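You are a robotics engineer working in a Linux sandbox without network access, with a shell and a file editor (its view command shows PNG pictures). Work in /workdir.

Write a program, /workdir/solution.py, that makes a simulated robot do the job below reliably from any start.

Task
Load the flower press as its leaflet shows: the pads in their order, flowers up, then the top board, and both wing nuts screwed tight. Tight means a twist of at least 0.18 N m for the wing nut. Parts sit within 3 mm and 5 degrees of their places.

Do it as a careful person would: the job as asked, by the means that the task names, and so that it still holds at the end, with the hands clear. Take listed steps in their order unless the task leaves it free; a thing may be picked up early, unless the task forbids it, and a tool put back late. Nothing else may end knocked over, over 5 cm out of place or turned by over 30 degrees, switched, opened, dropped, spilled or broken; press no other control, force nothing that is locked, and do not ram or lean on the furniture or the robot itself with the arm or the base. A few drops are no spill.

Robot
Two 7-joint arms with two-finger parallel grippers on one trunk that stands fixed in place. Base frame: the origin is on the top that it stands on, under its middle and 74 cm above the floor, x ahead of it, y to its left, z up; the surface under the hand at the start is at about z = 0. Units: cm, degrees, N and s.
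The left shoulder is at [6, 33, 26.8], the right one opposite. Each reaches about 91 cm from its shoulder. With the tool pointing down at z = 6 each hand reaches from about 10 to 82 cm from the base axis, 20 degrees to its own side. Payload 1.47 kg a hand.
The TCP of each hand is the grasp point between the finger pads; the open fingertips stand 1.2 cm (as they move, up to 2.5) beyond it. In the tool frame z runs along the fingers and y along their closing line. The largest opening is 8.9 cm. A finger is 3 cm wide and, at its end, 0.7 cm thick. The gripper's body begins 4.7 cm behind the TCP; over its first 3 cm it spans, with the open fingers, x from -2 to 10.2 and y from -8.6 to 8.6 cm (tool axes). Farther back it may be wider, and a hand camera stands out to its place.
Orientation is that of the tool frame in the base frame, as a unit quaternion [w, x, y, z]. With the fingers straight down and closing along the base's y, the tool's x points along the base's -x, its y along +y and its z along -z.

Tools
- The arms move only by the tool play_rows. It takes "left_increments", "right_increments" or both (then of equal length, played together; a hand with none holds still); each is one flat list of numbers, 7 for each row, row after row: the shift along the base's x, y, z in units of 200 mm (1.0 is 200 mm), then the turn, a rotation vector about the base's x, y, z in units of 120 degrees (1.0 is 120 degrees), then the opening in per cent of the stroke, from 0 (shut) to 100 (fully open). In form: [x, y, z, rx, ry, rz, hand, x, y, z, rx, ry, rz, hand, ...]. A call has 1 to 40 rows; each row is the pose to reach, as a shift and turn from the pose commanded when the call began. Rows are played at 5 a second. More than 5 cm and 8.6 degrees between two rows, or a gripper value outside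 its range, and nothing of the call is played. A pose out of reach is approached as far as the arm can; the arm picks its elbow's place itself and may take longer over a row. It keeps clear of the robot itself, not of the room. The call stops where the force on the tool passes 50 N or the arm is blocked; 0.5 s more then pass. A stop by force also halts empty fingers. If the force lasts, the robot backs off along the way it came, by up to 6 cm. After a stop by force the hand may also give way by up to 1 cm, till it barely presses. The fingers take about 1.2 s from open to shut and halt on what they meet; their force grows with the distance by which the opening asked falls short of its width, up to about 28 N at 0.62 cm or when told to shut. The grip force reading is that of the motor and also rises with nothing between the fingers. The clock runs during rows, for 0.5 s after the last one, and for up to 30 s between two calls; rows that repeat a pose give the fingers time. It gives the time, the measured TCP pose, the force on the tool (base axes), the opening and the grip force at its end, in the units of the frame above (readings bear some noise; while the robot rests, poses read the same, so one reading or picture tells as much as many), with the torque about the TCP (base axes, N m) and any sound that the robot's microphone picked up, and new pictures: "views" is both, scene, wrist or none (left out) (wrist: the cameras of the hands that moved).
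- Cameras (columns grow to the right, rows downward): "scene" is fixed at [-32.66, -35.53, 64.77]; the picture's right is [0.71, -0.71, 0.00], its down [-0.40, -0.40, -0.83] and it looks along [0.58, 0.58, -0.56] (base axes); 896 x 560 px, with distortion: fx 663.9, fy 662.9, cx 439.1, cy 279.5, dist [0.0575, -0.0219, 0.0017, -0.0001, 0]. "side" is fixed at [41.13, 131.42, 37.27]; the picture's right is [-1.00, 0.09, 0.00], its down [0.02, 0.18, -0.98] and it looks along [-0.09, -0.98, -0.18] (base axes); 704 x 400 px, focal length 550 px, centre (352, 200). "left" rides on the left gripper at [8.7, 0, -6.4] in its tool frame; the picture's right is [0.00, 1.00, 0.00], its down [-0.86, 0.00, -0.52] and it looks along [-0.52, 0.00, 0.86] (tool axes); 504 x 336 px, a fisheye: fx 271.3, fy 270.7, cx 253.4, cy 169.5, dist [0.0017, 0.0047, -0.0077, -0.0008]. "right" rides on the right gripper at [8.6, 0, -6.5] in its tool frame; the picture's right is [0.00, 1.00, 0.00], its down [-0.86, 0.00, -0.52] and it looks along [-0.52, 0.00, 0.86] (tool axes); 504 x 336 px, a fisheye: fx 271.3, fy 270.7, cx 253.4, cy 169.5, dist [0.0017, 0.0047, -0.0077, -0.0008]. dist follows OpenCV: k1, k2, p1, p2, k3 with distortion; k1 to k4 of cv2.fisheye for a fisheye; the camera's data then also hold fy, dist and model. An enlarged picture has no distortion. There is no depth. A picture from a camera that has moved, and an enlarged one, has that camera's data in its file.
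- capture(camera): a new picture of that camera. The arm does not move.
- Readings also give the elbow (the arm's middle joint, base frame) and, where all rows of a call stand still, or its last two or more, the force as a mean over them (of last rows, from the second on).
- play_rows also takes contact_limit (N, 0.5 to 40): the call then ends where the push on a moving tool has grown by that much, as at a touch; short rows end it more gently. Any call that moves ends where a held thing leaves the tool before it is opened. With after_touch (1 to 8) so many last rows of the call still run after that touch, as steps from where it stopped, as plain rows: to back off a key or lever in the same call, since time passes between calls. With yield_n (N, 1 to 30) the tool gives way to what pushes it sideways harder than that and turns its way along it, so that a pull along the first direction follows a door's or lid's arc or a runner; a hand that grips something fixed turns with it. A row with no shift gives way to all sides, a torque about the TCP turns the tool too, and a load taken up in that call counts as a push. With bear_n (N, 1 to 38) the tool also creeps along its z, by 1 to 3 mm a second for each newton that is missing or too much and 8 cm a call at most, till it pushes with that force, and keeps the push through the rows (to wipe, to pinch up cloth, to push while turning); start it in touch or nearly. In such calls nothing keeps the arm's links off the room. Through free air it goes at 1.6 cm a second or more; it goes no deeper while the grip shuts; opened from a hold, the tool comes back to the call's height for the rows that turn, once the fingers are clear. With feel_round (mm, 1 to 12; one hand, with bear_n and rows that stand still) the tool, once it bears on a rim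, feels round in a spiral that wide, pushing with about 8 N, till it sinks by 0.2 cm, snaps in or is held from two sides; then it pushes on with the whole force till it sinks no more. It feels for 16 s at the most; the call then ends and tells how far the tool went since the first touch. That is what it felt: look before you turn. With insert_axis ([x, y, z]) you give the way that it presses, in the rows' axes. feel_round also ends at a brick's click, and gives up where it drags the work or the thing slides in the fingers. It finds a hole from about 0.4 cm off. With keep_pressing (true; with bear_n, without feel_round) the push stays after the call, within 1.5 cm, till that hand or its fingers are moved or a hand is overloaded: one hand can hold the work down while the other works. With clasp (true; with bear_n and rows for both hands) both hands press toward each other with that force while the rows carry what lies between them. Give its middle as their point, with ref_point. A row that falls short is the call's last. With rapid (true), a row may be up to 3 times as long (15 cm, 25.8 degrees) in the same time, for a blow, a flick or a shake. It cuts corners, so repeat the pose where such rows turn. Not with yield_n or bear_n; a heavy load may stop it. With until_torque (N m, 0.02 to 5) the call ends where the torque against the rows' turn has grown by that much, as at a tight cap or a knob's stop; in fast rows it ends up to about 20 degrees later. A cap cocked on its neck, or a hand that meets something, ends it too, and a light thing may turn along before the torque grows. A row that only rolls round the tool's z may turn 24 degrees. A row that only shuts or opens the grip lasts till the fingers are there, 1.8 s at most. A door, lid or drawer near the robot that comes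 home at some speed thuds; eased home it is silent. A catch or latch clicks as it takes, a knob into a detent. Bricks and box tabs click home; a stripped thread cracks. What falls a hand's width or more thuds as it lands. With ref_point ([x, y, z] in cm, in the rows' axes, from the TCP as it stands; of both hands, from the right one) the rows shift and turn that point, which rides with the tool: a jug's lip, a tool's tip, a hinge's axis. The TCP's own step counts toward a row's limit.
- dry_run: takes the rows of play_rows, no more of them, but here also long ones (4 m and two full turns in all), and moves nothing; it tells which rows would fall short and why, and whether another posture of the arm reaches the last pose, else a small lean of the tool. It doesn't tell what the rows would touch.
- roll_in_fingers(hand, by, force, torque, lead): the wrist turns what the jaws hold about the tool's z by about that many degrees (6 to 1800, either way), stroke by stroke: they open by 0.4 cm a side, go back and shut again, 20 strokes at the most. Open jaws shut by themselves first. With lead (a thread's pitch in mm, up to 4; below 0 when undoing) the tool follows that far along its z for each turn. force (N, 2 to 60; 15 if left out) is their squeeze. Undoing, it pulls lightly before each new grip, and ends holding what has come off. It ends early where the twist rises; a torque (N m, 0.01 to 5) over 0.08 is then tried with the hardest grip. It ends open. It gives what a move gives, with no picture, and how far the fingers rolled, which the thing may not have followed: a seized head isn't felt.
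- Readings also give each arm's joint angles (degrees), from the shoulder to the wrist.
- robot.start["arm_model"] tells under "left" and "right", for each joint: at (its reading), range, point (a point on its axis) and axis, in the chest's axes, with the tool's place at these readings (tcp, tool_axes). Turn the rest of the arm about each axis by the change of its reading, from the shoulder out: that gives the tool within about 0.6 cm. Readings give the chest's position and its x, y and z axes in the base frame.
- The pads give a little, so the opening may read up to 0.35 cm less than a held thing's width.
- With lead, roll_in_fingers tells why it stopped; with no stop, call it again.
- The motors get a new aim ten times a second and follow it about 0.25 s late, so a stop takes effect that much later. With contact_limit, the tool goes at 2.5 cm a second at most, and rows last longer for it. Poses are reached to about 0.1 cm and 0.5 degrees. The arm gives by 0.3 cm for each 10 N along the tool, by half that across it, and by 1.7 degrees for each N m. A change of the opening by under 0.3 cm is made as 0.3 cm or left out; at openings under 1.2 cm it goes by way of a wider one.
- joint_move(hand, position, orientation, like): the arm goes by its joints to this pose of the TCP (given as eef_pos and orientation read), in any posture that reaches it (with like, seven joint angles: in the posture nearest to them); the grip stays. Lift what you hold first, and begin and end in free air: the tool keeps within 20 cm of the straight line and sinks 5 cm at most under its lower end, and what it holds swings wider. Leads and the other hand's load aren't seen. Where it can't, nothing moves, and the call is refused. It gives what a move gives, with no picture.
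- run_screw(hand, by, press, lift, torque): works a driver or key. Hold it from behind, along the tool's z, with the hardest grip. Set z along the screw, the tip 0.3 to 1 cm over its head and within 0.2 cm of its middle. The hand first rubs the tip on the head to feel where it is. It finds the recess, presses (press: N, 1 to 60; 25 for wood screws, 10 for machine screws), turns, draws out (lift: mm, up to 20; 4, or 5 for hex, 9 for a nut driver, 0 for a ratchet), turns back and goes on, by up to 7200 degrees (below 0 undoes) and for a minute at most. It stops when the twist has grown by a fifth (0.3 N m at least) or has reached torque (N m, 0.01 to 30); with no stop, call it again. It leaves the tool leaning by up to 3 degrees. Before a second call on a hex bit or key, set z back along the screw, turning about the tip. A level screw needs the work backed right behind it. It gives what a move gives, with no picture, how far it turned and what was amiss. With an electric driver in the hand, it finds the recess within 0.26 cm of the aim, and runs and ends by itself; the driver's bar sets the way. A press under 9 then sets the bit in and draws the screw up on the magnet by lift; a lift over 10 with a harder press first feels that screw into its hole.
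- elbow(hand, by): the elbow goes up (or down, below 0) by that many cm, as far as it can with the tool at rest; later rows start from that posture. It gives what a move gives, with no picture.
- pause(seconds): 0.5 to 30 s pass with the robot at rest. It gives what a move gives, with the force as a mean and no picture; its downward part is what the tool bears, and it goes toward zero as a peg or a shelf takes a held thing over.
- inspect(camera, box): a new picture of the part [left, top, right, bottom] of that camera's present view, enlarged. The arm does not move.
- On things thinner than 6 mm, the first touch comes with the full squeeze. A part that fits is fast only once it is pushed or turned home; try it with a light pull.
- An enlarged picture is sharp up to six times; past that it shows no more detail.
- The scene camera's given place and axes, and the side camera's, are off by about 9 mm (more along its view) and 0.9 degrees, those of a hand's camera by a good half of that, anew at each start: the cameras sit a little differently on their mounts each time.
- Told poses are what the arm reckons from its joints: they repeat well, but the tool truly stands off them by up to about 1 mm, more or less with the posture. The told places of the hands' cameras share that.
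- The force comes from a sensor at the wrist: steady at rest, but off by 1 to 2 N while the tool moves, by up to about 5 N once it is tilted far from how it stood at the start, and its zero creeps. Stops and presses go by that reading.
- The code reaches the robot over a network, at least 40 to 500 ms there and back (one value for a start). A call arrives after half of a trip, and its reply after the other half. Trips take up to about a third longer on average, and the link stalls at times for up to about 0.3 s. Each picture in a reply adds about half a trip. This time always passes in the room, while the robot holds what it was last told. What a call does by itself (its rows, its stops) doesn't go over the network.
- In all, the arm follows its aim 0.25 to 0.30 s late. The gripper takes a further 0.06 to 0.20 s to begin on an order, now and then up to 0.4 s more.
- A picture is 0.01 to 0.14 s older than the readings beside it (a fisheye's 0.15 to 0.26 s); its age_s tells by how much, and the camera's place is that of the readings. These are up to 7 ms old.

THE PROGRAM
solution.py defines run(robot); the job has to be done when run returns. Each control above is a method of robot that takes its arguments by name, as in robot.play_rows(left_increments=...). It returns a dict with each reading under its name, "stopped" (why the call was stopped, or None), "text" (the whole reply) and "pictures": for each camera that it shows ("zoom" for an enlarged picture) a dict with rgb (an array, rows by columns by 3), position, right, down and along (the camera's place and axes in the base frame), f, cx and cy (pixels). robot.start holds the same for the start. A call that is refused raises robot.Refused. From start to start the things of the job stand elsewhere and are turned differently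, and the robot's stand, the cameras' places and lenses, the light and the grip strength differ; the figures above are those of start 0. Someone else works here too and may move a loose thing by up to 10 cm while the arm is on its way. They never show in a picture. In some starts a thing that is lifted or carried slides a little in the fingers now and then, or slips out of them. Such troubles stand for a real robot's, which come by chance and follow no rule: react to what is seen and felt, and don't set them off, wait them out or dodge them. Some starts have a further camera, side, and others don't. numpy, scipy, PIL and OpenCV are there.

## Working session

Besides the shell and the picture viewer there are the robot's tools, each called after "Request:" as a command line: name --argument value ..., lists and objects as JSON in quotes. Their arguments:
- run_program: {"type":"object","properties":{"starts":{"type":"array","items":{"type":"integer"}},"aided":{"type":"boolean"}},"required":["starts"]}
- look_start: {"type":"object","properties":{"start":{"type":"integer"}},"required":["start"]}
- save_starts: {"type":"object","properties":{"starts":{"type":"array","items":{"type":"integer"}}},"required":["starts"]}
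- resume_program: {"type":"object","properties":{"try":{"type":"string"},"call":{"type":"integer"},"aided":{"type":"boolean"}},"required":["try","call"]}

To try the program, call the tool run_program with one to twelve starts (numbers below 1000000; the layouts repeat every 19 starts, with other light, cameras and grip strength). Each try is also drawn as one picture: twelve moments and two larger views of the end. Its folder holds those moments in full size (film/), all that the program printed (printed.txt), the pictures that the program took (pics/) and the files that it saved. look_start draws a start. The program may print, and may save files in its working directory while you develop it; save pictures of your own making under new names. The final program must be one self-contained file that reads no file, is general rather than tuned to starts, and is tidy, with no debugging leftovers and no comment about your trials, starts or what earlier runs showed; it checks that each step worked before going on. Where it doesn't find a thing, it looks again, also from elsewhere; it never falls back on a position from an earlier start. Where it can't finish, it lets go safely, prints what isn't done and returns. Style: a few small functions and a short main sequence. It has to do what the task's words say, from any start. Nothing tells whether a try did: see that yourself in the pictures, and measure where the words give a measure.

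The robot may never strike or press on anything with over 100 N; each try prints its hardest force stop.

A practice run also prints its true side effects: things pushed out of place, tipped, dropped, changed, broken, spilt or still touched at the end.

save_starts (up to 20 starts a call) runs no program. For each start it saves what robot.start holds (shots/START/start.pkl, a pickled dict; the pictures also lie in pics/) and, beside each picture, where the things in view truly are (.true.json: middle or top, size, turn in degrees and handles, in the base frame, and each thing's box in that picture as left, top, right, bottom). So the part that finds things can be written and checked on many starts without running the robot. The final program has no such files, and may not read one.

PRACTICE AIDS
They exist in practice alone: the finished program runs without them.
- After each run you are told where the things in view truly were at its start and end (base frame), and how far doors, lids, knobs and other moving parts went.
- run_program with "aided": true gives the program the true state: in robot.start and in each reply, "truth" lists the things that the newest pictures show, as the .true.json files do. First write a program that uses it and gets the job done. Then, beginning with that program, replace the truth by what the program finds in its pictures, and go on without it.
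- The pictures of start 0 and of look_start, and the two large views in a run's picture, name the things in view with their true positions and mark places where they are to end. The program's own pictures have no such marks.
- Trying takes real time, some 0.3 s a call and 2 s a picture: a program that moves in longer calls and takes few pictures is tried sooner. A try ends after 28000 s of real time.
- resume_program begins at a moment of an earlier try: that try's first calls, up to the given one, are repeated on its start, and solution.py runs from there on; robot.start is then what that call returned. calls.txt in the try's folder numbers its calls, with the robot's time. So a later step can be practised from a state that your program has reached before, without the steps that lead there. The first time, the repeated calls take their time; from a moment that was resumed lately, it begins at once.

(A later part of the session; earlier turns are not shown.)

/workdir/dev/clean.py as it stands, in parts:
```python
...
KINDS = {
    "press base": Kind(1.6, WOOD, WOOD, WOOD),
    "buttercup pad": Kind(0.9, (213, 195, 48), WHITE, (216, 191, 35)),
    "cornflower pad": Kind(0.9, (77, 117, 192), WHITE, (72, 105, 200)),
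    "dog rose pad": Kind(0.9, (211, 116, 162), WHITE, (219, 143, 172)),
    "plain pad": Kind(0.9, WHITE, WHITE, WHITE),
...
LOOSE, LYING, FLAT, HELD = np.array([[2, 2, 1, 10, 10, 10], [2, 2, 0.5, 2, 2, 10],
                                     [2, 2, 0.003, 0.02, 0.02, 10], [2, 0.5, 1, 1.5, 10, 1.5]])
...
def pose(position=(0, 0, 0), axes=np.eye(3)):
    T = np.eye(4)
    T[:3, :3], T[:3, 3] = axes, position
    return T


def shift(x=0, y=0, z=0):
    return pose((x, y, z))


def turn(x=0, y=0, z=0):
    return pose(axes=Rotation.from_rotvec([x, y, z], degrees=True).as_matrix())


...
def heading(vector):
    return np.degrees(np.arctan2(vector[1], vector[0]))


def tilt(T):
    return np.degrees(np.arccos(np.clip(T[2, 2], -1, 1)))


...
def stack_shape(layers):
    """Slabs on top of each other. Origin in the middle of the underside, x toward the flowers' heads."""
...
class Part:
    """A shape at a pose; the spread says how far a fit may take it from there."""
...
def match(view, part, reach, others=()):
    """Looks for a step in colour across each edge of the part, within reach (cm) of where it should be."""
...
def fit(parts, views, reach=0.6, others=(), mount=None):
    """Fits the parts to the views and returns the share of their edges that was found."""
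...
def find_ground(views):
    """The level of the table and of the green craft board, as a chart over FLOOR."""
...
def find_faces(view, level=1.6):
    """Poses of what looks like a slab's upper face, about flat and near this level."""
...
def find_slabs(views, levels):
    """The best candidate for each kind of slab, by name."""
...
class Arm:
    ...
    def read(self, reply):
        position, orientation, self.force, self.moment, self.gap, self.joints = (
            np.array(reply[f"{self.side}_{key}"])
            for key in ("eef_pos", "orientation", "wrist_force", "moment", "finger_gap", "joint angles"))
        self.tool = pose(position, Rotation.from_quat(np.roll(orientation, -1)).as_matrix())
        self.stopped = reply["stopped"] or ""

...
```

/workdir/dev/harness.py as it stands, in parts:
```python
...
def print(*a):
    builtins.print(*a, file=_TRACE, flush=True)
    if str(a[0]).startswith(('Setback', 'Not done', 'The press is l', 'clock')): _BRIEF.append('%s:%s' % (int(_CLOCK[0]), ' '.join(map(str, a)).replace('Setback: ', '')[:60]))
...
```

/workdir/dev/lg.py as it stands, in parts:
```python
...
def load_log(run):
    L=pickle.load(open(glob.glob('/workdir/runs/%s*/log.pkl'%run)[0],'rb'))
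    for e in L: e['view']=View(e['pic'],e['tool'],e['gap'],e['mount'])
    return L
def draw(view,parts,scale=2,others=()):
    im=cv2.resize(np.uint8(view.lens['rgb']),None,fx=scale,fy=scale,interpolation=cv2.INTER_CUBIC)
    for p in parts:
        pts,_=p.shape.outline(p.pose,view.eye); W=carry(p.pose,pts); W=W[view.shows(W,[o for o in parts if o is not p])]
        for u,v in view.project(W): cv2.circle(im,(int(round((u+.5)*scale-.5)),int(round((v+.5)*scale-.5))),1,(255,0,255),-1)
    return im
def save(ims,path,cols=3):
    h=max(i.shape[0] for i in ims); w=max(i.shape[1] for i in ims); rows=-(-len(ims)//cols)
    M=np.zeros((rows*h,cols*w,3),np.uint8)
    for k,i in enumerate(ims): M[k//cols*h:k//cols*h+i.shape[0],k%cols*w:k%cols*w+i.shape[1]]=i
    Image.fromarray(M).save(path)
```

```bash
cd /workdir; grep -n "Setback\|==>\|thread_slab \[\|appraise_press\|plan \[" runs/019_start60/trace.txt | cut -c1-210 | sed -n 1,90p
```

```text
16:29.5 appraise_press [0.2s] 1 0.83 press [14.77 12.51  4.59] y127 t4 err [ 0.07  0.11 -0.11] y-0.3 t3
34:46.3 plan [0.1s] press left grasp [-7.4  -0.    5.49 -0.   -0.   90.  ] w0.8 goal [ 32. -24.   0.] y180 t0
50:74.1 set_out_base [0.5s] ==> False {}
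66:103.0 appraise_press [2.4s] 1 0.72 press [ 32.2  -24.62   4.  ] y-175 t0 F err [ 0.2   0.08 -0.  ] y0.1 t0
84:123.5 set_out_base [0.0s] ==> True {}
85:123.5 plan [0.4s] buttercup pad left grasp [ 0.    0.    2.28 -0.    0.    0.  ] w5.6 goal [ 32.2  -24.62   1.6 ] y5 t0
95:   . 144.3 l travel<thread_slab [ 31.51 -16.14  11.58] yaw 5 lean 0 F [-0.2  0.1  0. ] Mz 0.00 gap 5.60 J [ 63  23   0 106   0  51  68]  
97:   . 147.5 l move<thread_slab [ 32.05 -24.5   11.63] yaw 5 lean 0 F [-0.2 -0.1  0.3] Mz 0.01 gap 5.60 J [65 38  0 82  0 60 71]  
98:   . 149.2 l move<lower_onto<thread_slab [ 32.04 -24.62  10.83] yaw 5 lean 0 F [-0.3  0.   0.5] Mz 0.01 gap 5.60 J [65 38  1 83  0 59 71]  
99:   . 153.7 l feel<lower_onto<thread_slab [ 32.07 -24.65   3.88] yaw 5 lean 0 F [-0.5  0.8  4.6] Mz -0.02 gap 5.60 J [65 44  1 85 -1 51 71]  
100:153.7 thread_slab [0.3s] True grip [-0.01  0.02  2.33  0.01 -0.1   0.11] press press [ 32.08 -24.61   4.  ] y5 t0 F err [ 0.08  0.09 -0.  ] y-0.0 t0
105:159.3 appraise_press [0.1s] 2 0.93 press [ 32.12 -24.63   4.  ] y5 t0 F err [0.12 0.07 0.  ] y-0.0 t0
106:159.3 load [1.2s] ==> True {'name': 'buttercup pad'}
107:159.3 plan [0.5s] cornflower pad left grasp [ 0.    0.    2.28 -0.    0.    0.  ] w5.6 goal [ 32.12 -24.63   2.5 ] y5 t0
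118:   . 179.0 l travel<travel<thread_slab [31.94 10.07 11.58] yaw 3 lean 0 F [0.1 0.1 0. ] Mz 0.01 gap 5.60 J [ 40 -13   2 151   0  42  44]  
119:   . 180.9 l travel<travel<thread_slab [ 31.33 -16.17  11.61] yaw 5 lean 0 F [-0.2  0.1  0.2] Mz 0.00 gap 5.60 J [ 63  23   0 106   0  51  68]  
121:   . 183.9 l move<thread_slab [ 32.15 -24.6   11.62] yaw 5 lean 0 F [-0.1 -0.1  0.3] Mz 0.00 gap 5.60 J [65 38  1 82  0 60 71]  
122:   . 184.9 l move<lower_onto<thread_slab [ 32.12 -24.64  10.88] yaw 5 lean 0 F [-0.1 -0.1  0.4] Mz 0.01 gap 5.60 J [65 38  1 83  0 59 71]  
123:   . 189.3 l feel<lower_onto<thread_slab [ 32.16 -24.7    4.83] yaw 5 lean 0 F [-0.3  0.8  3. ] Mz -0.05 gap 5.60 J [65 44  1 84  0 52 71] row 17 (left hand): the force on the tool changed by as much as  
124:189.3 thread_slab [0.1s] True grip [ 0.03  0.06  2.3  -0.04  0.24  0.31] press press [ 32.12 -24.68   4.  ] y5 t0 F err [0.12 0.02 0.  ] y-0.1 t0
129:194.3 appraise_press [0.1s] 3 0.96 press [ 32.09 -24.69   4.  ] y5 t0 F err [0.09 0.01 0.  ] y-0.1 t0
130:194.3 load [1.1s] ==> True {'name': 'cornflower pad'}
131:194.3 plan [0.5s] dog rose pad left grasp [ 0.    0.    2.28 -0.    0.    0.  ] w5.6 goal [ 32.09 -24.69   3.4 ] y5 t0
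141:   . 214.0 l travel<travel<thread_slab [32.24  1.21 11.59] yaw 3 lean 0 F [0.  0.  0.2] Mz 0.00 gap 5.60 J [ 47  -1   4 138   0  43  54]  
142:   . 215.5 l travel<travel<thread_slab [ 31.35 -16.12  11.54] yaw 5 lean 0 F [-0.1  0.1  0.1] Mz 0.01 gap 5.60 J [ 62  23   0 106   0  51  68]  
144:   . 219.3 l move<thread_slab [ 32.12 -24.64  11.62] yaw 5 lean 1 F [-0.2  0.2  0.2] Mz 0.00 gap 5.60 J [65 38  1 83 -1 59 71]  
145:   . 220.2 l move<lower_onto<thread_slab [ 32.07 -24.66  10.84] yaw 5 lean 1 F [-0.2  0.2  0.2] Mz 0.00 gap 5.60 J [65 38  1 83 -1 58 71]  
146:   . 224.0 l feel<lower_onto<thread_slab [ 32.1  -24.72   5.72] yaw 5 lean 0 F [-0.3 -0.2  0.8] Mz 0.00 gap 5.60 J [65 42  1 85 -1 52 71] row 14 (left hand): the force on the tool changed by as much as  
147:224.0 thread_slab [0.2s] True grip [-0.02  0.03  2.3  -0.44 -0.09  0.1 ] press press [ 32.08 -24.71   4.  ] y5 t0 F err [ 0.08 -0.01  0.  ] y-0.1 t0
152:229.1 appraise_press [0.1s] 4 0.91 press [ 32.12 -24.7    4.  ] y5 t0 F err [ 0.12 -0.    0.  ] y-0.1 t0
153:229.1 load [1.1s] ==> True {'name': 'dog rose pad'}
154:229.1 plan [0.4s] plain pad left grasp [ 0.    0.    2.28 -0.    0.    0.  ] w5.6 goal [ 32.12 -24.7    4.3 ] y5 t0
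164:Setback: stopped in row 4 (left hand): the held thing left the tool; the commanded pose is now the measured one
181:272.3 appraise_press [3.3s] 4 0.69 press [ 32.16 -24.68   4.  ] y5 t0 F err [0.16 0.02 0.  ] y0.2 t0
196:297.0 plan [0.5s] plain pad left grasp [ 0.    0.    2.28 -0.    0.    0.  ] w5.6 goal [ 32.16 -24.68   4.3 ] y5 t0
207:   . 317.9 l travel<travel<thread_slab [32.11  5.52 11.61] yaw 3 lean 0 F [-0.1  0.1  0.2] Mz 0.00 gap 5.60 J [ 45  -7   2 145   0  42  49]  
208:   . 319.6 l travel<travel<thread_slab [ 31.45 -16.16  11.59] yaw 5 lean 0 F [ 0.6 -0.3  0.1] Mz 0.00 gap 5.60 J [ 63  23   0 106   0  51  68]  
210:   . 323.6 l move<thread_slab [ 32.02 -24.75  11.56] yaw 5 lean 0 F [-0.1  0.1 -0.1] Mz 0.00 gap 5.60 J [65 38  1 82  0 60 71]  
211:   . 324.5 l move<lower_onto<thread_slab [ 32.06 -24.76  10.77] yaw 5 lean 0 F [0.2 0.1 0.4] Mz 0.00 gap 5.60 J [65 38  1 83  0 59 71]  
212:   . 326.0 l feel<lower_onto<thread_slab [ 32.06 -24.71   9.93] yaw 5 lean 0 F [-0.2  0.2 -0.6] Mz 0.01 gap 5.60 J [65 39  1 83  0 58 71] row 4 (left hand): the force on the tool changed by as much as w 
213:   . 327.1 l move<lower_onto<thread_slab [ 32.11 -24.55  10.99] yaw 5 lean 0 F [0.  0.  0.3] Mz 0.00 gap 5.60 J [65 38  1 83  0 59 71]  
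214:   . 330.2 l feel<lower_onto<thread_slab [ 32.1  -24.64   6.58] yaw 5 lean 0 F [-0.3  1.   4. ] Mz 0.01 gap 5.60 J [65 42  1 85 -1 54 71]  
215:330.2 thread_slab [0.2s] True grip [ 0.01  0.05  2.29 -0.19  0.01  0.05] press press [ 32.09 -24.79   4.  ] y5 t0 F err [ 0.09 -0.09 -0.  ] y0.1 t0
220:335.2 appraise_press [0.1s] 5 0.91 press [ 32.14 -24.62   4.  ] y5 t0 F err [ 0.14  0.08 -0.  ] y0.0 t0
221:335.2 load [1.1s] ==> True {'name': 'plain pad'}
222:335.2 plan [0.5s] top board left grasp [ 0.    0.    2.28 -0.    0.    0.  ] w5.6 goal [ 32.14 -24.62   5.2 ] y5 t0
231:   . 355.9 l travel<thread_slab [ 31.41 -16.16  11.53] yaw 5 lean 0 F [ 0.1 -0.1 -0.6] Mz 0.00 gap 5.60 J [ 64  23  -2 106   1  51  67]  
233:   . 359.4 l move<thread_slab [ 31.96 -24.65  11.48] yaw 5 lean 1 F [ 0.2 -0.1  0.2] Mz 0.00 gap 4.56 J [67 38 -1 82  0 61 70] row 4 (left hand): the held thing left the tool; the commanded p 
234:Setback: stopped in row 4 (left hand): the held thing left the tool; the commanded pose is now the measured one
251:Setback: the press is not to be seen as it should be
267:431.8 appraise_press [2.8s] 6 0.51 press [ 31.93 -24.12   4.  ] y5 t0 F err [-0.07  0.58 -0.  ] y-0.2 t0
286:464.4 load [0.0s] ==> True {'name': 'top board'}
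287:464.4 plan [0.0s] wing nut left grasp [ 0.    0.    2.71 -0.    0.    0.  ] w1.8 goal [ 24.56 -24.74   7.25] y90 t0
336:532.7 appraise_press [0.5s] 6 0.61 press [ 31.98 -23.87   4.6 ] y9 t5 err [-0.12  0.83  0.6 ] y3.9 t0
337:532.7 start_nut [1.6s] ==> True {'end': -1}
338:532.7 plan [0.0s] wing nut left grasp [ 0.    0.    2.71 -0.    0.    0.  ] w1.8 goal [ 39.16 -22.98   8.2 ] y90 t0
348:Setback: the left arm fell short: stopped (left hand): the held thing left the tool; the commanded pose is now the measured one
366:Setback: the press is not to be seen as it should be
381:Setback: the press is not to be seen as it should be
398:Setback: the press is not to be seen as it should be
414:Setback: the press is not to be seen as it should be
430:Setback: the press is not to be seen as it should be
445:762.3 appraise_press [1.7s] 6 0.51 press [ 32.31 -24.17   4.  ] y5 t0 F err [ 0.21  0.53 -0.  ] y-0.1 t0
460:786.5 plan [0.0s] wing nut none
461:786.5 plan [0.5s] wing nut left grasp [   0.      1.48   -0.21 -104.09 -104.09  -37.89] w3.9 goal [32.    5.    1.68] y-179 t90
476:816.4 start_nut [1.0s] ==> False {'end': 1}
491:843.9 appraise_press [0.8s] 6 0.66 press [ 32.36 -24.27   5.56] y8 t11 err [0.26 0.43 1.56] y2.6 t0
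507:874.3 plan [0.0s] wing nut none
508:874.3 plan [0.5s] wing nut left grasp [  0.     2.3    1.55 -69.28 -69.28 -69.28] w3.9 goal [30.    3.    1.27] y-167 t33
522:904.4 start_nut [1.0s] ==> False {'end': 1}
537:Setback: the press is not to be seen as it should be
553:969.3 appraise_press [1.0s] 6 0.64 press [ 32.35 -24.34   5.51] y7 t10 err [0.25 0.36 1.51] y2.3 t0
568:995.3 plan [0.0s] wing nut left grasp [ 0.    0.    2.71 -0.    0.    0.  ] w1.8 goal [ 39.01 -23.42   9.98] y90 t0
582:Setback: the bolt is not where it was
603:1058.3 appraise_press [0.9s] 6 0.64 press [ 32.36 -24.3    5.53] y7 t10 err [0.26 0.4  1.53] y2.2 t0
618:1082.3 plan [0.0s] wing nut left grasp [ 0.    0.    2.71 -0.    0.    0.  ] w1.8 goal [ 39.02 -23.41  10.01] y90 t0
628:Setback: the wing nut slipped from the fingers
644:1127.5 appraise_press [0.8s] 6 0.69 press [ 32.37 -24.37   5.47] y7 t10 err [0.27 0.33 1.47] y2.0 t0
660:1152.8 plan [0.0s] wing nut none
661:1152.8 plan [1.1s] wing nut left grasp [  0.     1.61   0.2  -97.52  97.52  45.48] w3.9 goal [30.    3.    1.68] y179 t90
675:1181.0 start_nut [1.6s] ==> False {'end': 1}
```

View /workdir/runs/019_start60/film.png

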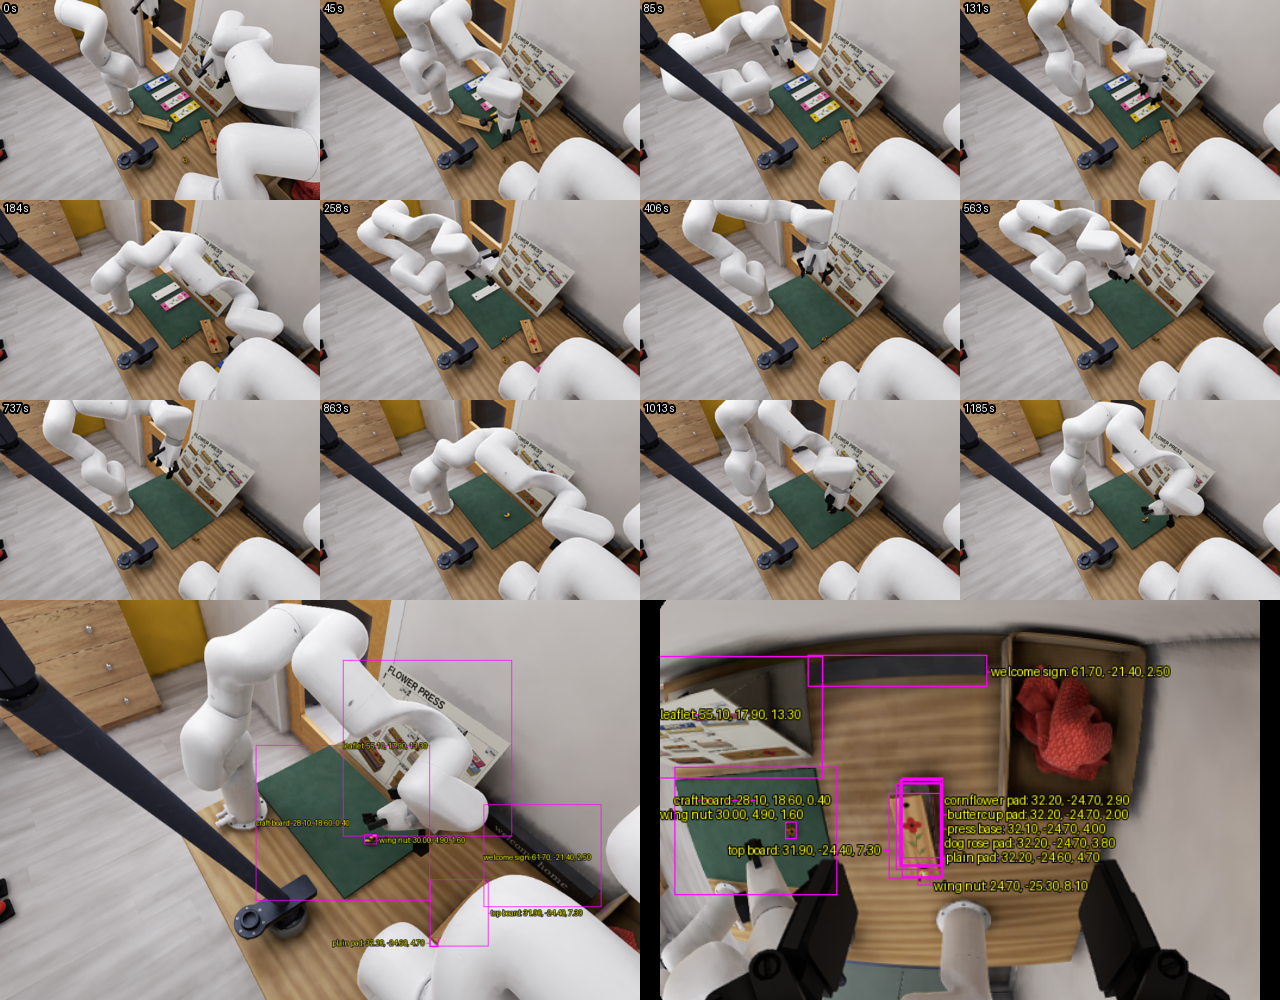

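```bash
cd /workdir; sed -n 229,286p runs/019_start60/trace.txt | grep -v " travel" | cut -c1-200; cat dev/lg.py; grep -n " 3[56][0-9]\." runs/019_start60/calls.txt | tail -12
```

```text
   . 350.3 l grip<close_on<pick<load [34.55 -9.42  2.75] yaw 247 lean 3 F [ 0.1 -0.1  0.4] Mz 0.00 gap 5.60 J [ 56  27   1 117  -5  39 -53]  
   . 352.6 l move<pick<load [34.48 -9.39 11.98] yaw 247 lean 3 F [ 0.3 -0.1 -0.3] Mz 0.00 gap 5.60 J [ 54  16   3 114  -4  51 -54]  
   . 357.1 pic 36 look<thread_slab<load
   . 359.4 l move<thread_slab [ 31.96 -24.65  11.48] yaw 5 lean 1 F [ 0.2 -0.1  0.2] Mz 0.00 gap 4.56 J [67 38 -1 82  0 61 70] row 4 (left hand): the held thing left the tool; the commanded p 
Setback: stopped in row 4 (left hand): the held thing left the tool; the commanded pose is now the measured one
   . 360.9 l grip<release<let_go [ 31.94 -24.64  11.46] yaw 5 lean 1 F [0.1 0.1 0.4] Mz 0.00 gap 7.56 J [67 38 -1 82  0 61 70]  
   . 362.0 l move<rise<release<let_go [ 31.97 -24.66  14.52] yaw 5 lean 1 F [-0.3  0.2  0. ] Mz 0.00 gap 7.56 J [66 36 -1 79  0 65 71]  
   . 362.9 r grip<release<let_go [ 51.54 -32.96  49.74] yaw -0 lean 10 F [-0.1  0.   0. ] Mz 0.01 gap 8.88 J [ 7 -5 -6 80 -1 95  1]  
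   . 371.2 pic 37 look<survey
   . 377.0 pic 38 look<survey
   . 381.1 pic 39 look<survey
   . 385.9 pic 40 look<survey
   . 390.7 pic 41 look<survey
Setback: the press is not to be seen as it should be
   . 405.9 l grip<release<let_go [27.84 16.08 25.99] yaw 215 lean 15 F [0.1 0.  0.3] Mz -0.01 gap 8.85 J [  28  -35   -1  143   13   80 -121]  
   . 406.9 r grip<release<let_go [ 51.54 -32.97  49.74] yaw -0 lean 10 F [-0.2 -0.1  0.1] Mz 0.02 gap 8.88 J [ 7 -5 -6 80 -1 95  1]  
   . 411.3 pic 42 look<survey
   . 416.4 pic 43 look<survey
   . 421.1 pic 44 look<survey
   . 426.3 pic 45 look<survey
   . 431.8 pic 46 look<survey
431.8 appraise_press [2.8s] 6 0.51 press [ 31.93 -24.12   4.  ] y5 t0 F err [-0.07  0.58 -0.  ] y-0.2 t0
   . 450.8 pic 47 look<look_at<find_nuts<survey
450.8 find_nut [1.3s] [ 24.56 -24.74   8.  ] -> None
   . 454.9 pic 48 look<look_at<find_nuts<survey
454.9 find_nut [1.0s] [ 39.31 -23.51   8.  ] -> None
   . 459.7 pic 49 look<look_at<find_nuts<survey
459.7 find_nut [0.4s] [ 16.  -11.8   1.3] -> wing n [ 15.79 -12.02   1.11] y69 t1 err [-0.01 -0.02  0.01] y-0.6 t0
   . 461.3 l move<rise<look_at<find_nuts [ 17.55 -13.02  13.97] yaw -38 lean 0 F [0.2 0.1 0.3] Mz 0.00 gap 8.85 J [ 78   7  -2 124   0  49  38]  
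   . 464.4 pic 50 look<look_at<find_nuts<survey
464.4 find_nut [0.4s] [22.  -3.8  1.3] -> wing n [21.99 -3.57  1.93] y6 t2 err [-0.01  0.03  0.03] y0.4 t0
464.4 survey [16.5s] mount [-0.7  -0.19 -0.58 -0.09  0.17 -0.02] layers 6
      press [ 31.93 -24.12   4.  ] y5 t0 F err [-0.07  0.58 -0.  ] y-0.2 t0
      wing n [ 15.79 -12.02   1.11] y69 t1 err [-0.01 -0.02  0.01] y-0.6 t0
      wing n [21.99 -3.57  1.93] y6 t2 err [-0.01  0.03  0.03] y0.4 t0
464.4 load [0.0s] ==> True {'name': 'top board'}
import sys, pickle, glob
sys.path.insert(0,'/workdir/dev')
from clean import *
import clean
from PIL import Image
np.set_printoptions(precision=2, suppress=True, linewidth=220)
def load_log(run):
    L=pickle.load(open(glob.glob('/workdir/runs/%s*/log.pkl'%run)[0],'rb'))
    for e in L: e['view']=View(e['pic'],e['tool'],e['gap'],e['mount'])
    return L
def draw(view,parts,scale=2,others=()):
    im=cv2.resize(np.uint8(view.lens['rgb']),None,fx=scale,fy=scale,interpolation=cv2.INTER_CUBIC)
    for p in parts:
        pts,_=p.shape.outline(p.pose,view.eye); W=carry(p.pose,pts); W=W[view.shows(W,[o for o in parts if o is not p])]
        for u,v in view.project(W): cv2.circle(im,(int(round((u+.5)*scale-.5)),int(round((v+.5)*scale-.5))),1,(255,0,255),-1)
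    return im
def save(ims,path,cols=3):
    h=max(i.shape[0] for i in ims); w=max(i.shape[1] for i in ims); rows=-(-len(ims)//cols)
    M=np.zeros((rows*h,cols*w,3),np.uint8)
    for k,i in enumerate(ims): M[k//cols*h:k//cols*h+i.shape[0],k%cols*w:k%cols*w+i.shape[1]]=i
    Image.fromarray(M).save(path)
202:202 350.3 s play_rows
203:203 352.6 s play_rows
204:204 355.9 s joint_move
205:205 357.1 s pause
206:206 357.3 s capture
207:207 359.4 s play_rows
208:208 360.9 s play_rows
209:209 362.0 s play_rows
210:210 362.9 s play_rows
211:211 364.8 s joint_move
212:212 367.3 s joint_move
```

```bash
cd /workdir; python3 - <<'E'
import glob,re
for f in sorted(glob.glob('runs/01[259]_*/trace.txt')):
    L=open(f).read().split('\n'); tg=None; what=''
    for i,l in enumerate(L):
        m=re.match(r'\s+\. ([\d.]+) ([lr]) (\S+) \[([^\]]*)\]',l)
        if ' plan [' in l: what=l.split('] ',1)[1][:12]
        if m and 'close_on<pick' in m.group(3): tg=float(m.group(1)); p0=m.group(4)
        if m and 'held thing' in l: print(f[5:17], what, 'dt %.1f'%(float(m.group(1))-tg), m.group(3)[:34], '|', p0, '->', m.group(4))
E
grep -h -B14 "Setback: the press is not" runs/019_start5[24]/trace.txt runs/019_start64/trace.txt | grep -v "travel" | cut -c1-190
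```

```text
012_start27/ plain pad le dt 4.0 travel<travel<thread_slab | 37.48 41.59  3.09 -> 33.06 18.46 11.55
012_start27/ wing nut lef dt 1.7 move<pick<start_nut | 30.11  4.16  2.79 -> 30.1   4.19 12.3 
012_start32/ dog rose pad dt 3.7 travel<travel<thread_slab | 38.68 22.27  3.08 -> 36.72  5.83 11.6 
012_start32/ plain pad le dt 1.4 move<pick<load | 38.77 31.37  3.17 -> 38.67 31.36 11.48
015_start38/ cornflower p dt 1.6 move<pick<load | 33.76 35.4   3.09 -> 33.66 35.42 11.62
015_start41/ buttercup pa dt 4.4 travel<thread_slab<load | 33.27  9.31  3.1  ->  30.74 -14.1   11.62
015_start43/ buttercup pa dt 1.6 move<pick<load | 33.67  8.4   3.1  -> 33.72  8.38 11.6 
015_start43/ plain pad le dt 1.6 move<pick<load | 33.71 26.4   3.05 -> 33.69 26.41 11.64
015_start47/ press left g dt 2.2 move<relocate<set_out_base | 21.53 17.1   6.29 -> 30.05 17.18  9.74
015_start50/ buttercup pa dt 3.1 travel<thread_slab<load | 32.89  8.92  3.12 -> 33.61 -8.18 11.61
019_start60/ plain pad le dt 1.4 move<pick<load | 32.88 27.39  3.1  -> 32.8  27.41 11.68
019_start60/ top board le dt 9.1 move<thread_slab | 34.55 -9.42  2.75 ->  31.96 -24.65  11.48
019_start60/ wing nut lef dt 3.2 travel<thread_nut<start_nut | 22.11 -3.67  3.51 ->  27.88 -11.51  15.1 
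019_start60/ wing nut lef dt 2.2 feel<put<let_go | 30.17  2.72  3.55 -> 30.12  2.76 14.87
019_start64/ wing nut lef dt 4.1 move<relocate<set_aside<start_nut | 11.37 -5.97  2.6  -> 29.98 -5.96 13.32
019_start64/ wing nut lef dt 3.6 travel<put<relocate<set_aside | 34.59 -8.53  3.16 -> 31.27 -0.35 12.95
019_start64/ wing nut lef dt 1.4 move<pick<relocate<set_aside | 29.93  2.83  3.46 -> 29.92  2.86 12.97
019_start65/ top board le dt 4.2 travel<thread_slab | 36.95  7.71  2.98 -> 31.22 -1.36 11.73
019_start65/ top board le dt 1.7 move<pick<load | 31.87 -0.48  2.22 -> 31.79 -0.45 11.57
019_start69/ cornflower p dt 1.5 move<pick<load | 33.43 36.06  3.38 -> 33.4  36.04 11.86
019_start69/ dog rose pad dt 1.5 move<pick<load | 33.05 18.03  3.14 -> 33.09 18.02 11.62
019_start69/ dog rose pad dt 3.1 travel<thread_slab | 33.04 18.08  3.05 -> 35.1  -1.21 12.64
019_start69/ dog rose pad dt 3.1 travel<thread_slab | 36.21  7.25  3.07 -> 33.99 -8.55 11.63
   . 685.2 l grip<stroke<start_nut [ 37.83 -14.17   9.56] yaw 90 lean 0 F [ 0.3 -1.2  0. ] Mz -0.02 gap 1.80 J [ 83  31 -31 102  20  52 133]  
   . 688.0 l stroke<start_nut [ 37.75 -14.24   9.48] yaw 270 lean 0 F [-2.7 -1.   0.8] Mz -0.02 gap 1.80 J [ 54  28   2 103  -1  50 -33]  
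   . 689.6 l grip<stroke<start_nut [ 37.83 -14.22   9.49] yaw -90 lean 0 F [ 0.3 -0.7 -0.4] Mz -0.02 gap 4.80 J [ 54  28   2 103  -1  50 -33]  
   . 692.7 l stroke<start_nut [ 37.81 -14.36   9.61] yaw 90 lean 0 F [ 0.3 -0.7  0. ] Mz -0.02 gap 4.80 J [ 82  31 -30 102  20  52 133]  
   . 695.3 l grip<stroke<start_nut [ 37.79 -14.35   9.6 ] yaw 90 lean 0 F [-1.1 -2.2  0.2] Mz 0.00 gap 1.80 J [ 82  31 -30 102  20  52 133]  
   . 697.6 l stroke<start_nut [ 37.9  -14.26   9.52] yaw 270 lean 0 F [ 1.5 -0.8  1.6] Mz -0.03 gap 1.80 J [ 54  28   3 102  -2  50 -33]  
   . 698.5 l move<start_nut [ 37.75 -14.17   9.79] yaw 270 lean 0 F [-0.2 -0.8 -2.8] Mz -0.04 gap 1.80 J [ 54  27   3 102  -2  51 -33]  
   . 699.5 l move<start_nut [ 37.96 -14.27   9.69] yaw -90 lean 0 F [ 2.1 -1.7 -0.5] Mz 0.02 gap 1.80 J [ 56  28   0 102   0  50 -34]  
   . 701.0 l grip<release<start_nut [ 37.83 -14.27   9.56] yaw -90 lean 0 F [ 0.4 -0.8 -0.1] Mz -0.01 gap 4.80 J [ 56  28   0 102   0  50 -34]  
   . 702.1 l move<rise<release<start_nut [ 37.82 -14.19  13.99] yaw -90 lean 0 F [ 0.3 -1.  -0.1] Mz -0.02 gap 4.80 J [ 55  24   1 100   0  56 -34]  
   . 704.4 pic 55 look<look_at<check_press<start_nut
704.4 appraise_press [0.6s] 6 0.32 press [ 30.61 -13.98   4.  ] y-4 t0 F err [-0.09 -0.98 -0.  ] y8.3 t0
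704.4 appraise_press [0.6s] 6 0.32 press [ 30.61 -13.98   4.  ] y-4 t0 F err [-0.09 -0.98 -0.  ] y8.3 t0
Setback: the press is not to be seen as it should be
--
   . 566.2 l grip<stroke<start_nut [ 36.27 -24.48   9.5 ] yaw 270 lean 0 F [-0.3  0.2 -0.1] Mz -0.01 gap 4.80 J [ 41  47  31  76 -25  63 -15]  
   . 568.8 l stroke<start_nut [ 36.47 -24.35   9.6 ] yaw 90 lean 0 F [-0.2 -0.1 -0.4] Mz -0.01 gap 4.80 J [ 64  43  -3  77   3  60 151]  
   . 570.5 l grip<stroke<start_nut [ 36.39 -24.45   9.61] yaw 90 lean 0 F [-1.5 -0.1 -0.4] Mz -0.01 gap 1.80 J [ 64  43  -3  77   2  60 151]  
   . 573.9 l stroke<start_nut [ 36.54 -24.44   9.54] yaw -90 lean 0 F [ 2.2 -0.5  1.5] Mz -0.03 gap 1.80 J [ 41  47  31  76 -25  63 -15]  
   . 575.7 l grip<stroke<start_nut [ 36.44 -24.41   9.43] yaw -90 lean 0 F [-0.2  0.  -0.4] Mz -0.02 gap 4.80 J [ 41  47  31  76 -25  63 -15]  
   . 578.2 l stroke<start_nut [ 36.4  -24.41   9.56] yaw 90 lean 0 F [-0.6  0.  -0.4] Mz 0.00 gap 4.80 J [ 64  43  -3  77   3  60 151]  
   . 580.2 l grip<stroke<start_nut [ 36.44 -24.38   9.62] yaw 90 lean 0 F [ 1.1 -0.2  0.1] Mz 0.00 gap 1.80 J [ 64  43  -3  77   3  60 150]  
   . 583.6 l stroke<start_nut [ 36.32 -24.45   9.54] yaw 270 lean 0 F [-2.7  2.1  2.8] Mz 0.02 gap 1.80 J [ 42  47  30  76 -25  64 -15]  
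   . 584.7 l move<start_nut [ 36.43 -24.34   9.88] yaw 270 lean 0 F [-0.7  1.3 -3.2] Mz -0.04 gap 1.80 J [ 42  47  30  76 -24  64 -15]  
   . 585.9 l move<start_nut [ 36.48 -24.5    9.65] yaw 270 lean 0 F [ 1.1 -1.6 -0.9] Mz 0.01 gap 1.80 J [ 42  47  30  76 -24  63 -15]  
   . 587.6 l grip<release<start_nut [ 36.44 -24.47   9.57] yaw 270 lean 0 F [-0.3  0.2 -0.3] Mz -0.01 gap 4.80 J [ 42  47  30  76 -24  63 -15]  
   . 589.0 l move<rise<release<start_nut [ 36.43 -24.4   14.03] yaw 270 lean 0 F [-0.4  0.2 -0.6] Mz -0.02 gap 4.80 J [ 42  44  31  73 -23  68 -16]  
   . 592.4 pic 37 look<look_at<check_press<start_nut
Setback: the press is not to be seen as it should be
--
   . 909.0 l grip<stroke<start_nut [ 38.73 -26.95   9.56] yaw 90 lean 0 F [ 0.3 -0.3 -0.2] Mz 0.00 gap 1.82 J [ 77  55 -29  62  25  69 140]  
   . 911.6 l stroke<start_nut [ 38.74 -26.92   9.48] yaw -90 lean 0 F [0.1 0.5 2. ] Mz 0.02 gap 1.82 J [ 60  51   3  63  -2  66 -28]  
   . 913.0 l grip<stroke<start_nut [ 38.67 -26.9    9.43] yaw -90 lean 0 F [ 0.1 -0.3 -0.1] Mz 0.00 gap 4.79 J [ 60  51   3  63  -2  66 -28]  
   . 915.4 l stroke<start_nut [ 38.7  -26.87   9.54] yaw 90 lean 0 F [ 0.3 -0.4  0.1] Mz -0.01 gap 4.79 J [ 77  55 -28  62  25  69 140]  
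   . 916.9 l grip<stroke<start_nut [ 38.71 -26.87   9.55] yaw 90 lean 0 F [ 0.2 -0.2  0. ] Mz 0.01 gap 1.82 J [ 77  55 -28  62  24  69 140]  
   . 919.9 l stroke<start_nut [ 38.63 -26.93   9.49] yaw 270 lean 0 F [-0.6 -0.6  2. ] Mz 0.03 gap 1.82 J [ 60  52   3  62  -3  66 -27]  
   . 920.7 l move<start_nut [ 38.66 -26.82   9.76] yaw -90 lean 0 F [-0.2  0.4 -3.3] Mz -0.04 gap 1.82 J [ 60  51   3  62  -3  66 -27]  
   . 921.5 l move<start_nut [ 38.78 -27.     9.6 ] yaw -90 lean 0 F [ 1.6 -1.5 -0.7] Mz 0.02 gap 1.82 J [ 60  52   3  62  -3  66 -27]  
   . 922.7 l grip<release<start_nut [ 38.7  -26.88   9.52] yaw -90 lean 0 F [ 0.1 -0.3  0.1] Mz -0.01 gap 4.79 J [ 60  51   3  63  -3  66 -27]  
   . 923.9 l move<rise<release<start_nut [ 38.68 -26.89  13.97] yaw -90 lean 0 F [ 0.  -0.2  0. ] Mz -0.01 gap 4.79 J [ 60  49   4  59  -3  72 -27]  
   . 926.1 pic 91 look<look_at<check_press<start_nut
926.1 appraise_press [0.5s] 6 0.37 press [ 32.76 -22.51   4.  ] y-35 t0 F err [-0.14 -0.21 -0.  ] y2.8 t0
926.1 appraise_press [0.5s] 6 0.37 press [ 32.76 -22.51   4.  ] y-35 t0 F err [-0.14 -0.21 -0.  ] y2.8 t0
Setback: the press is not to be seen as it should be
```

```bash
cd /workdir/dev; cat > t60.py <<'E'
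from lg import *
import time
L=load_log('019_start60')
layers=list(KINDS)[:5]
for k in (37,42):
    views=[e['view'] for e in L[k:k+5]]
    print([ (t['centre'],t['yaw'],t['tilt']) for t in L[k+2]['truth'] if t['name'] in ('top board',BASE)])
    ground=find_ground(views)
    for lev in (1.6,5.2,7,8.5):
        print(lev,[(T[:3,3].round(1),round(heading(T[:,0]))) for v in views for T in find_faces(v,lev)])
    slabs=find_slabs(views,{1.6,5.2})
    for n,p in slabs.items(): print(n,p.middle,heading(p.pose[:,0]),tilt(p.pose),fit([p],views,0.3))
press=Part('press',stack_shape(layers),shift(32.14,-24.62,0)@turn(z=5),FLAT)
save([draw(e['view'],[press,*slabs.values()],1.3) for e in (L[39],L[40],L[44],L[45])],'/workdir/v/a.png',2)
E
python3 t60.py
```

```text
[([32.0, -24.7, 4.0], -175.0, 0), ([31.9, -23.7, 7.9], 5.0, 58)]
1.6 [(array([ 37.5, -12.6,   1.6]), 87), (array([ 32.7, -13.2,   1.6]), 93), (array([ 29.9, -12.2,   1.6]), 93), (array([ 36.9, -12.2,   1.6]), 90), (array([47.3, 31.4,  1.6]), 96)]
5.2 [(array([47.5,  7.8,  5.2]), 93), (array([ 24.5, -14. ,   5.2]), 96), (array([ 35.3, -13.4,   5.2]), 90), (array([ 31.3, -13.8,   5.2]), 84), (array([ 39.5, -13.8,   5.2]), 90), (array([47.6,  7.6,  5.2]), 90), (array([ 35.5, -10.5,   5.2]), 90), (array([ 29.1, -10.5,   5.2]), 93)]
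7 [(array([46.1,  8.7,  7. ]), 90), (array([ 31.9, -23.6,   7. ]), 6), (array([ 24.7, -14.6,   7. ]), 96), (array([ 37.1, -13.8,   7. ]), 93), (array([ 31.5, -14. ,   7. ]), 93), (array([46.5,  7.6,  7. ]), 90), (array([33.9, -9.6,  7. ]), 90), (array([45.7,  8.4,  7. ]), 93)]
8.5 [(array([45.2,  8.9,  8.5]), 93), (array([34.8, -7.9,  8.5]), 93), (array([27. , -8.3,  8.5]), 87), (array([ 32. , -22.7,   8.5]), 9), (array([ 37. , -14.9,   8.5]), 96), (array([ 24.6, -14.5,   8.5]), 96), (array([ 31.2, -14.3,   8.5]), 93), (array([45.1,  6.3,  8.5]), 90), (array([35.9, -8.8,  8.5]), 96), (array([29.1, -8.8,  8.5]), 93)]
top board [47.52  7.67  4.86] -90.03250239369034 4.727751095525968 0.70229286
[([32.0, -24.7, 4.0], -175.0, 0), ([31.9, -23.7, 7.9], 5.0, 58)]
1.6 [(array([50. ,  7.4,  1.6]), 90), (array([ 37.4, -13. ,   1.6]), 87), (array([ 32.6, -13.2,   1.6]), 93), (array([ 30.2, -26.8,   1.6]), 3), (array([ 37.5, -12.5,   1.6]), 87), (array([ 32.7, -12.5,   1.6]), 90), (array([ 24.1, -13.5,   1.6]), 96)]
5.2 [(array([47.5,  7.8,  5.2]), 90), (array([ 24.5, -14.2,   5.2]), 96), (array([ 36.5, -13.4,   5.2]), 93), (array([ 31.7, -25. ,   5.2]), 0), (array([  8.4, -14.6,   5.2]), 93)]
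7 [(array([46.4,  8.3,  7. ]), 90), (array([ 31.5, -23.5,   7. ]), 6), (array([ 24.5, -14.7,   7. ]), 96)]
8.5 [(array([45. ,  9.4,  8.5]), 93), (array([ 31.8, -22.6,   8.5]), 6), (array([ 37. , -14.8,   8.5]), 96), (array([ 24.6, -14.4,   8.5]), 96), (array([ 19.2, -14. ,   8.5]), 87)]
top board [47.47  7.85  4.9 ] -89.5335107079485 3.3742102526184543 0.6835393739401261
press base [ 29.87 -26.85   4.59] 5.624527661980062 12.718362713732162 0.5487189922949207
```

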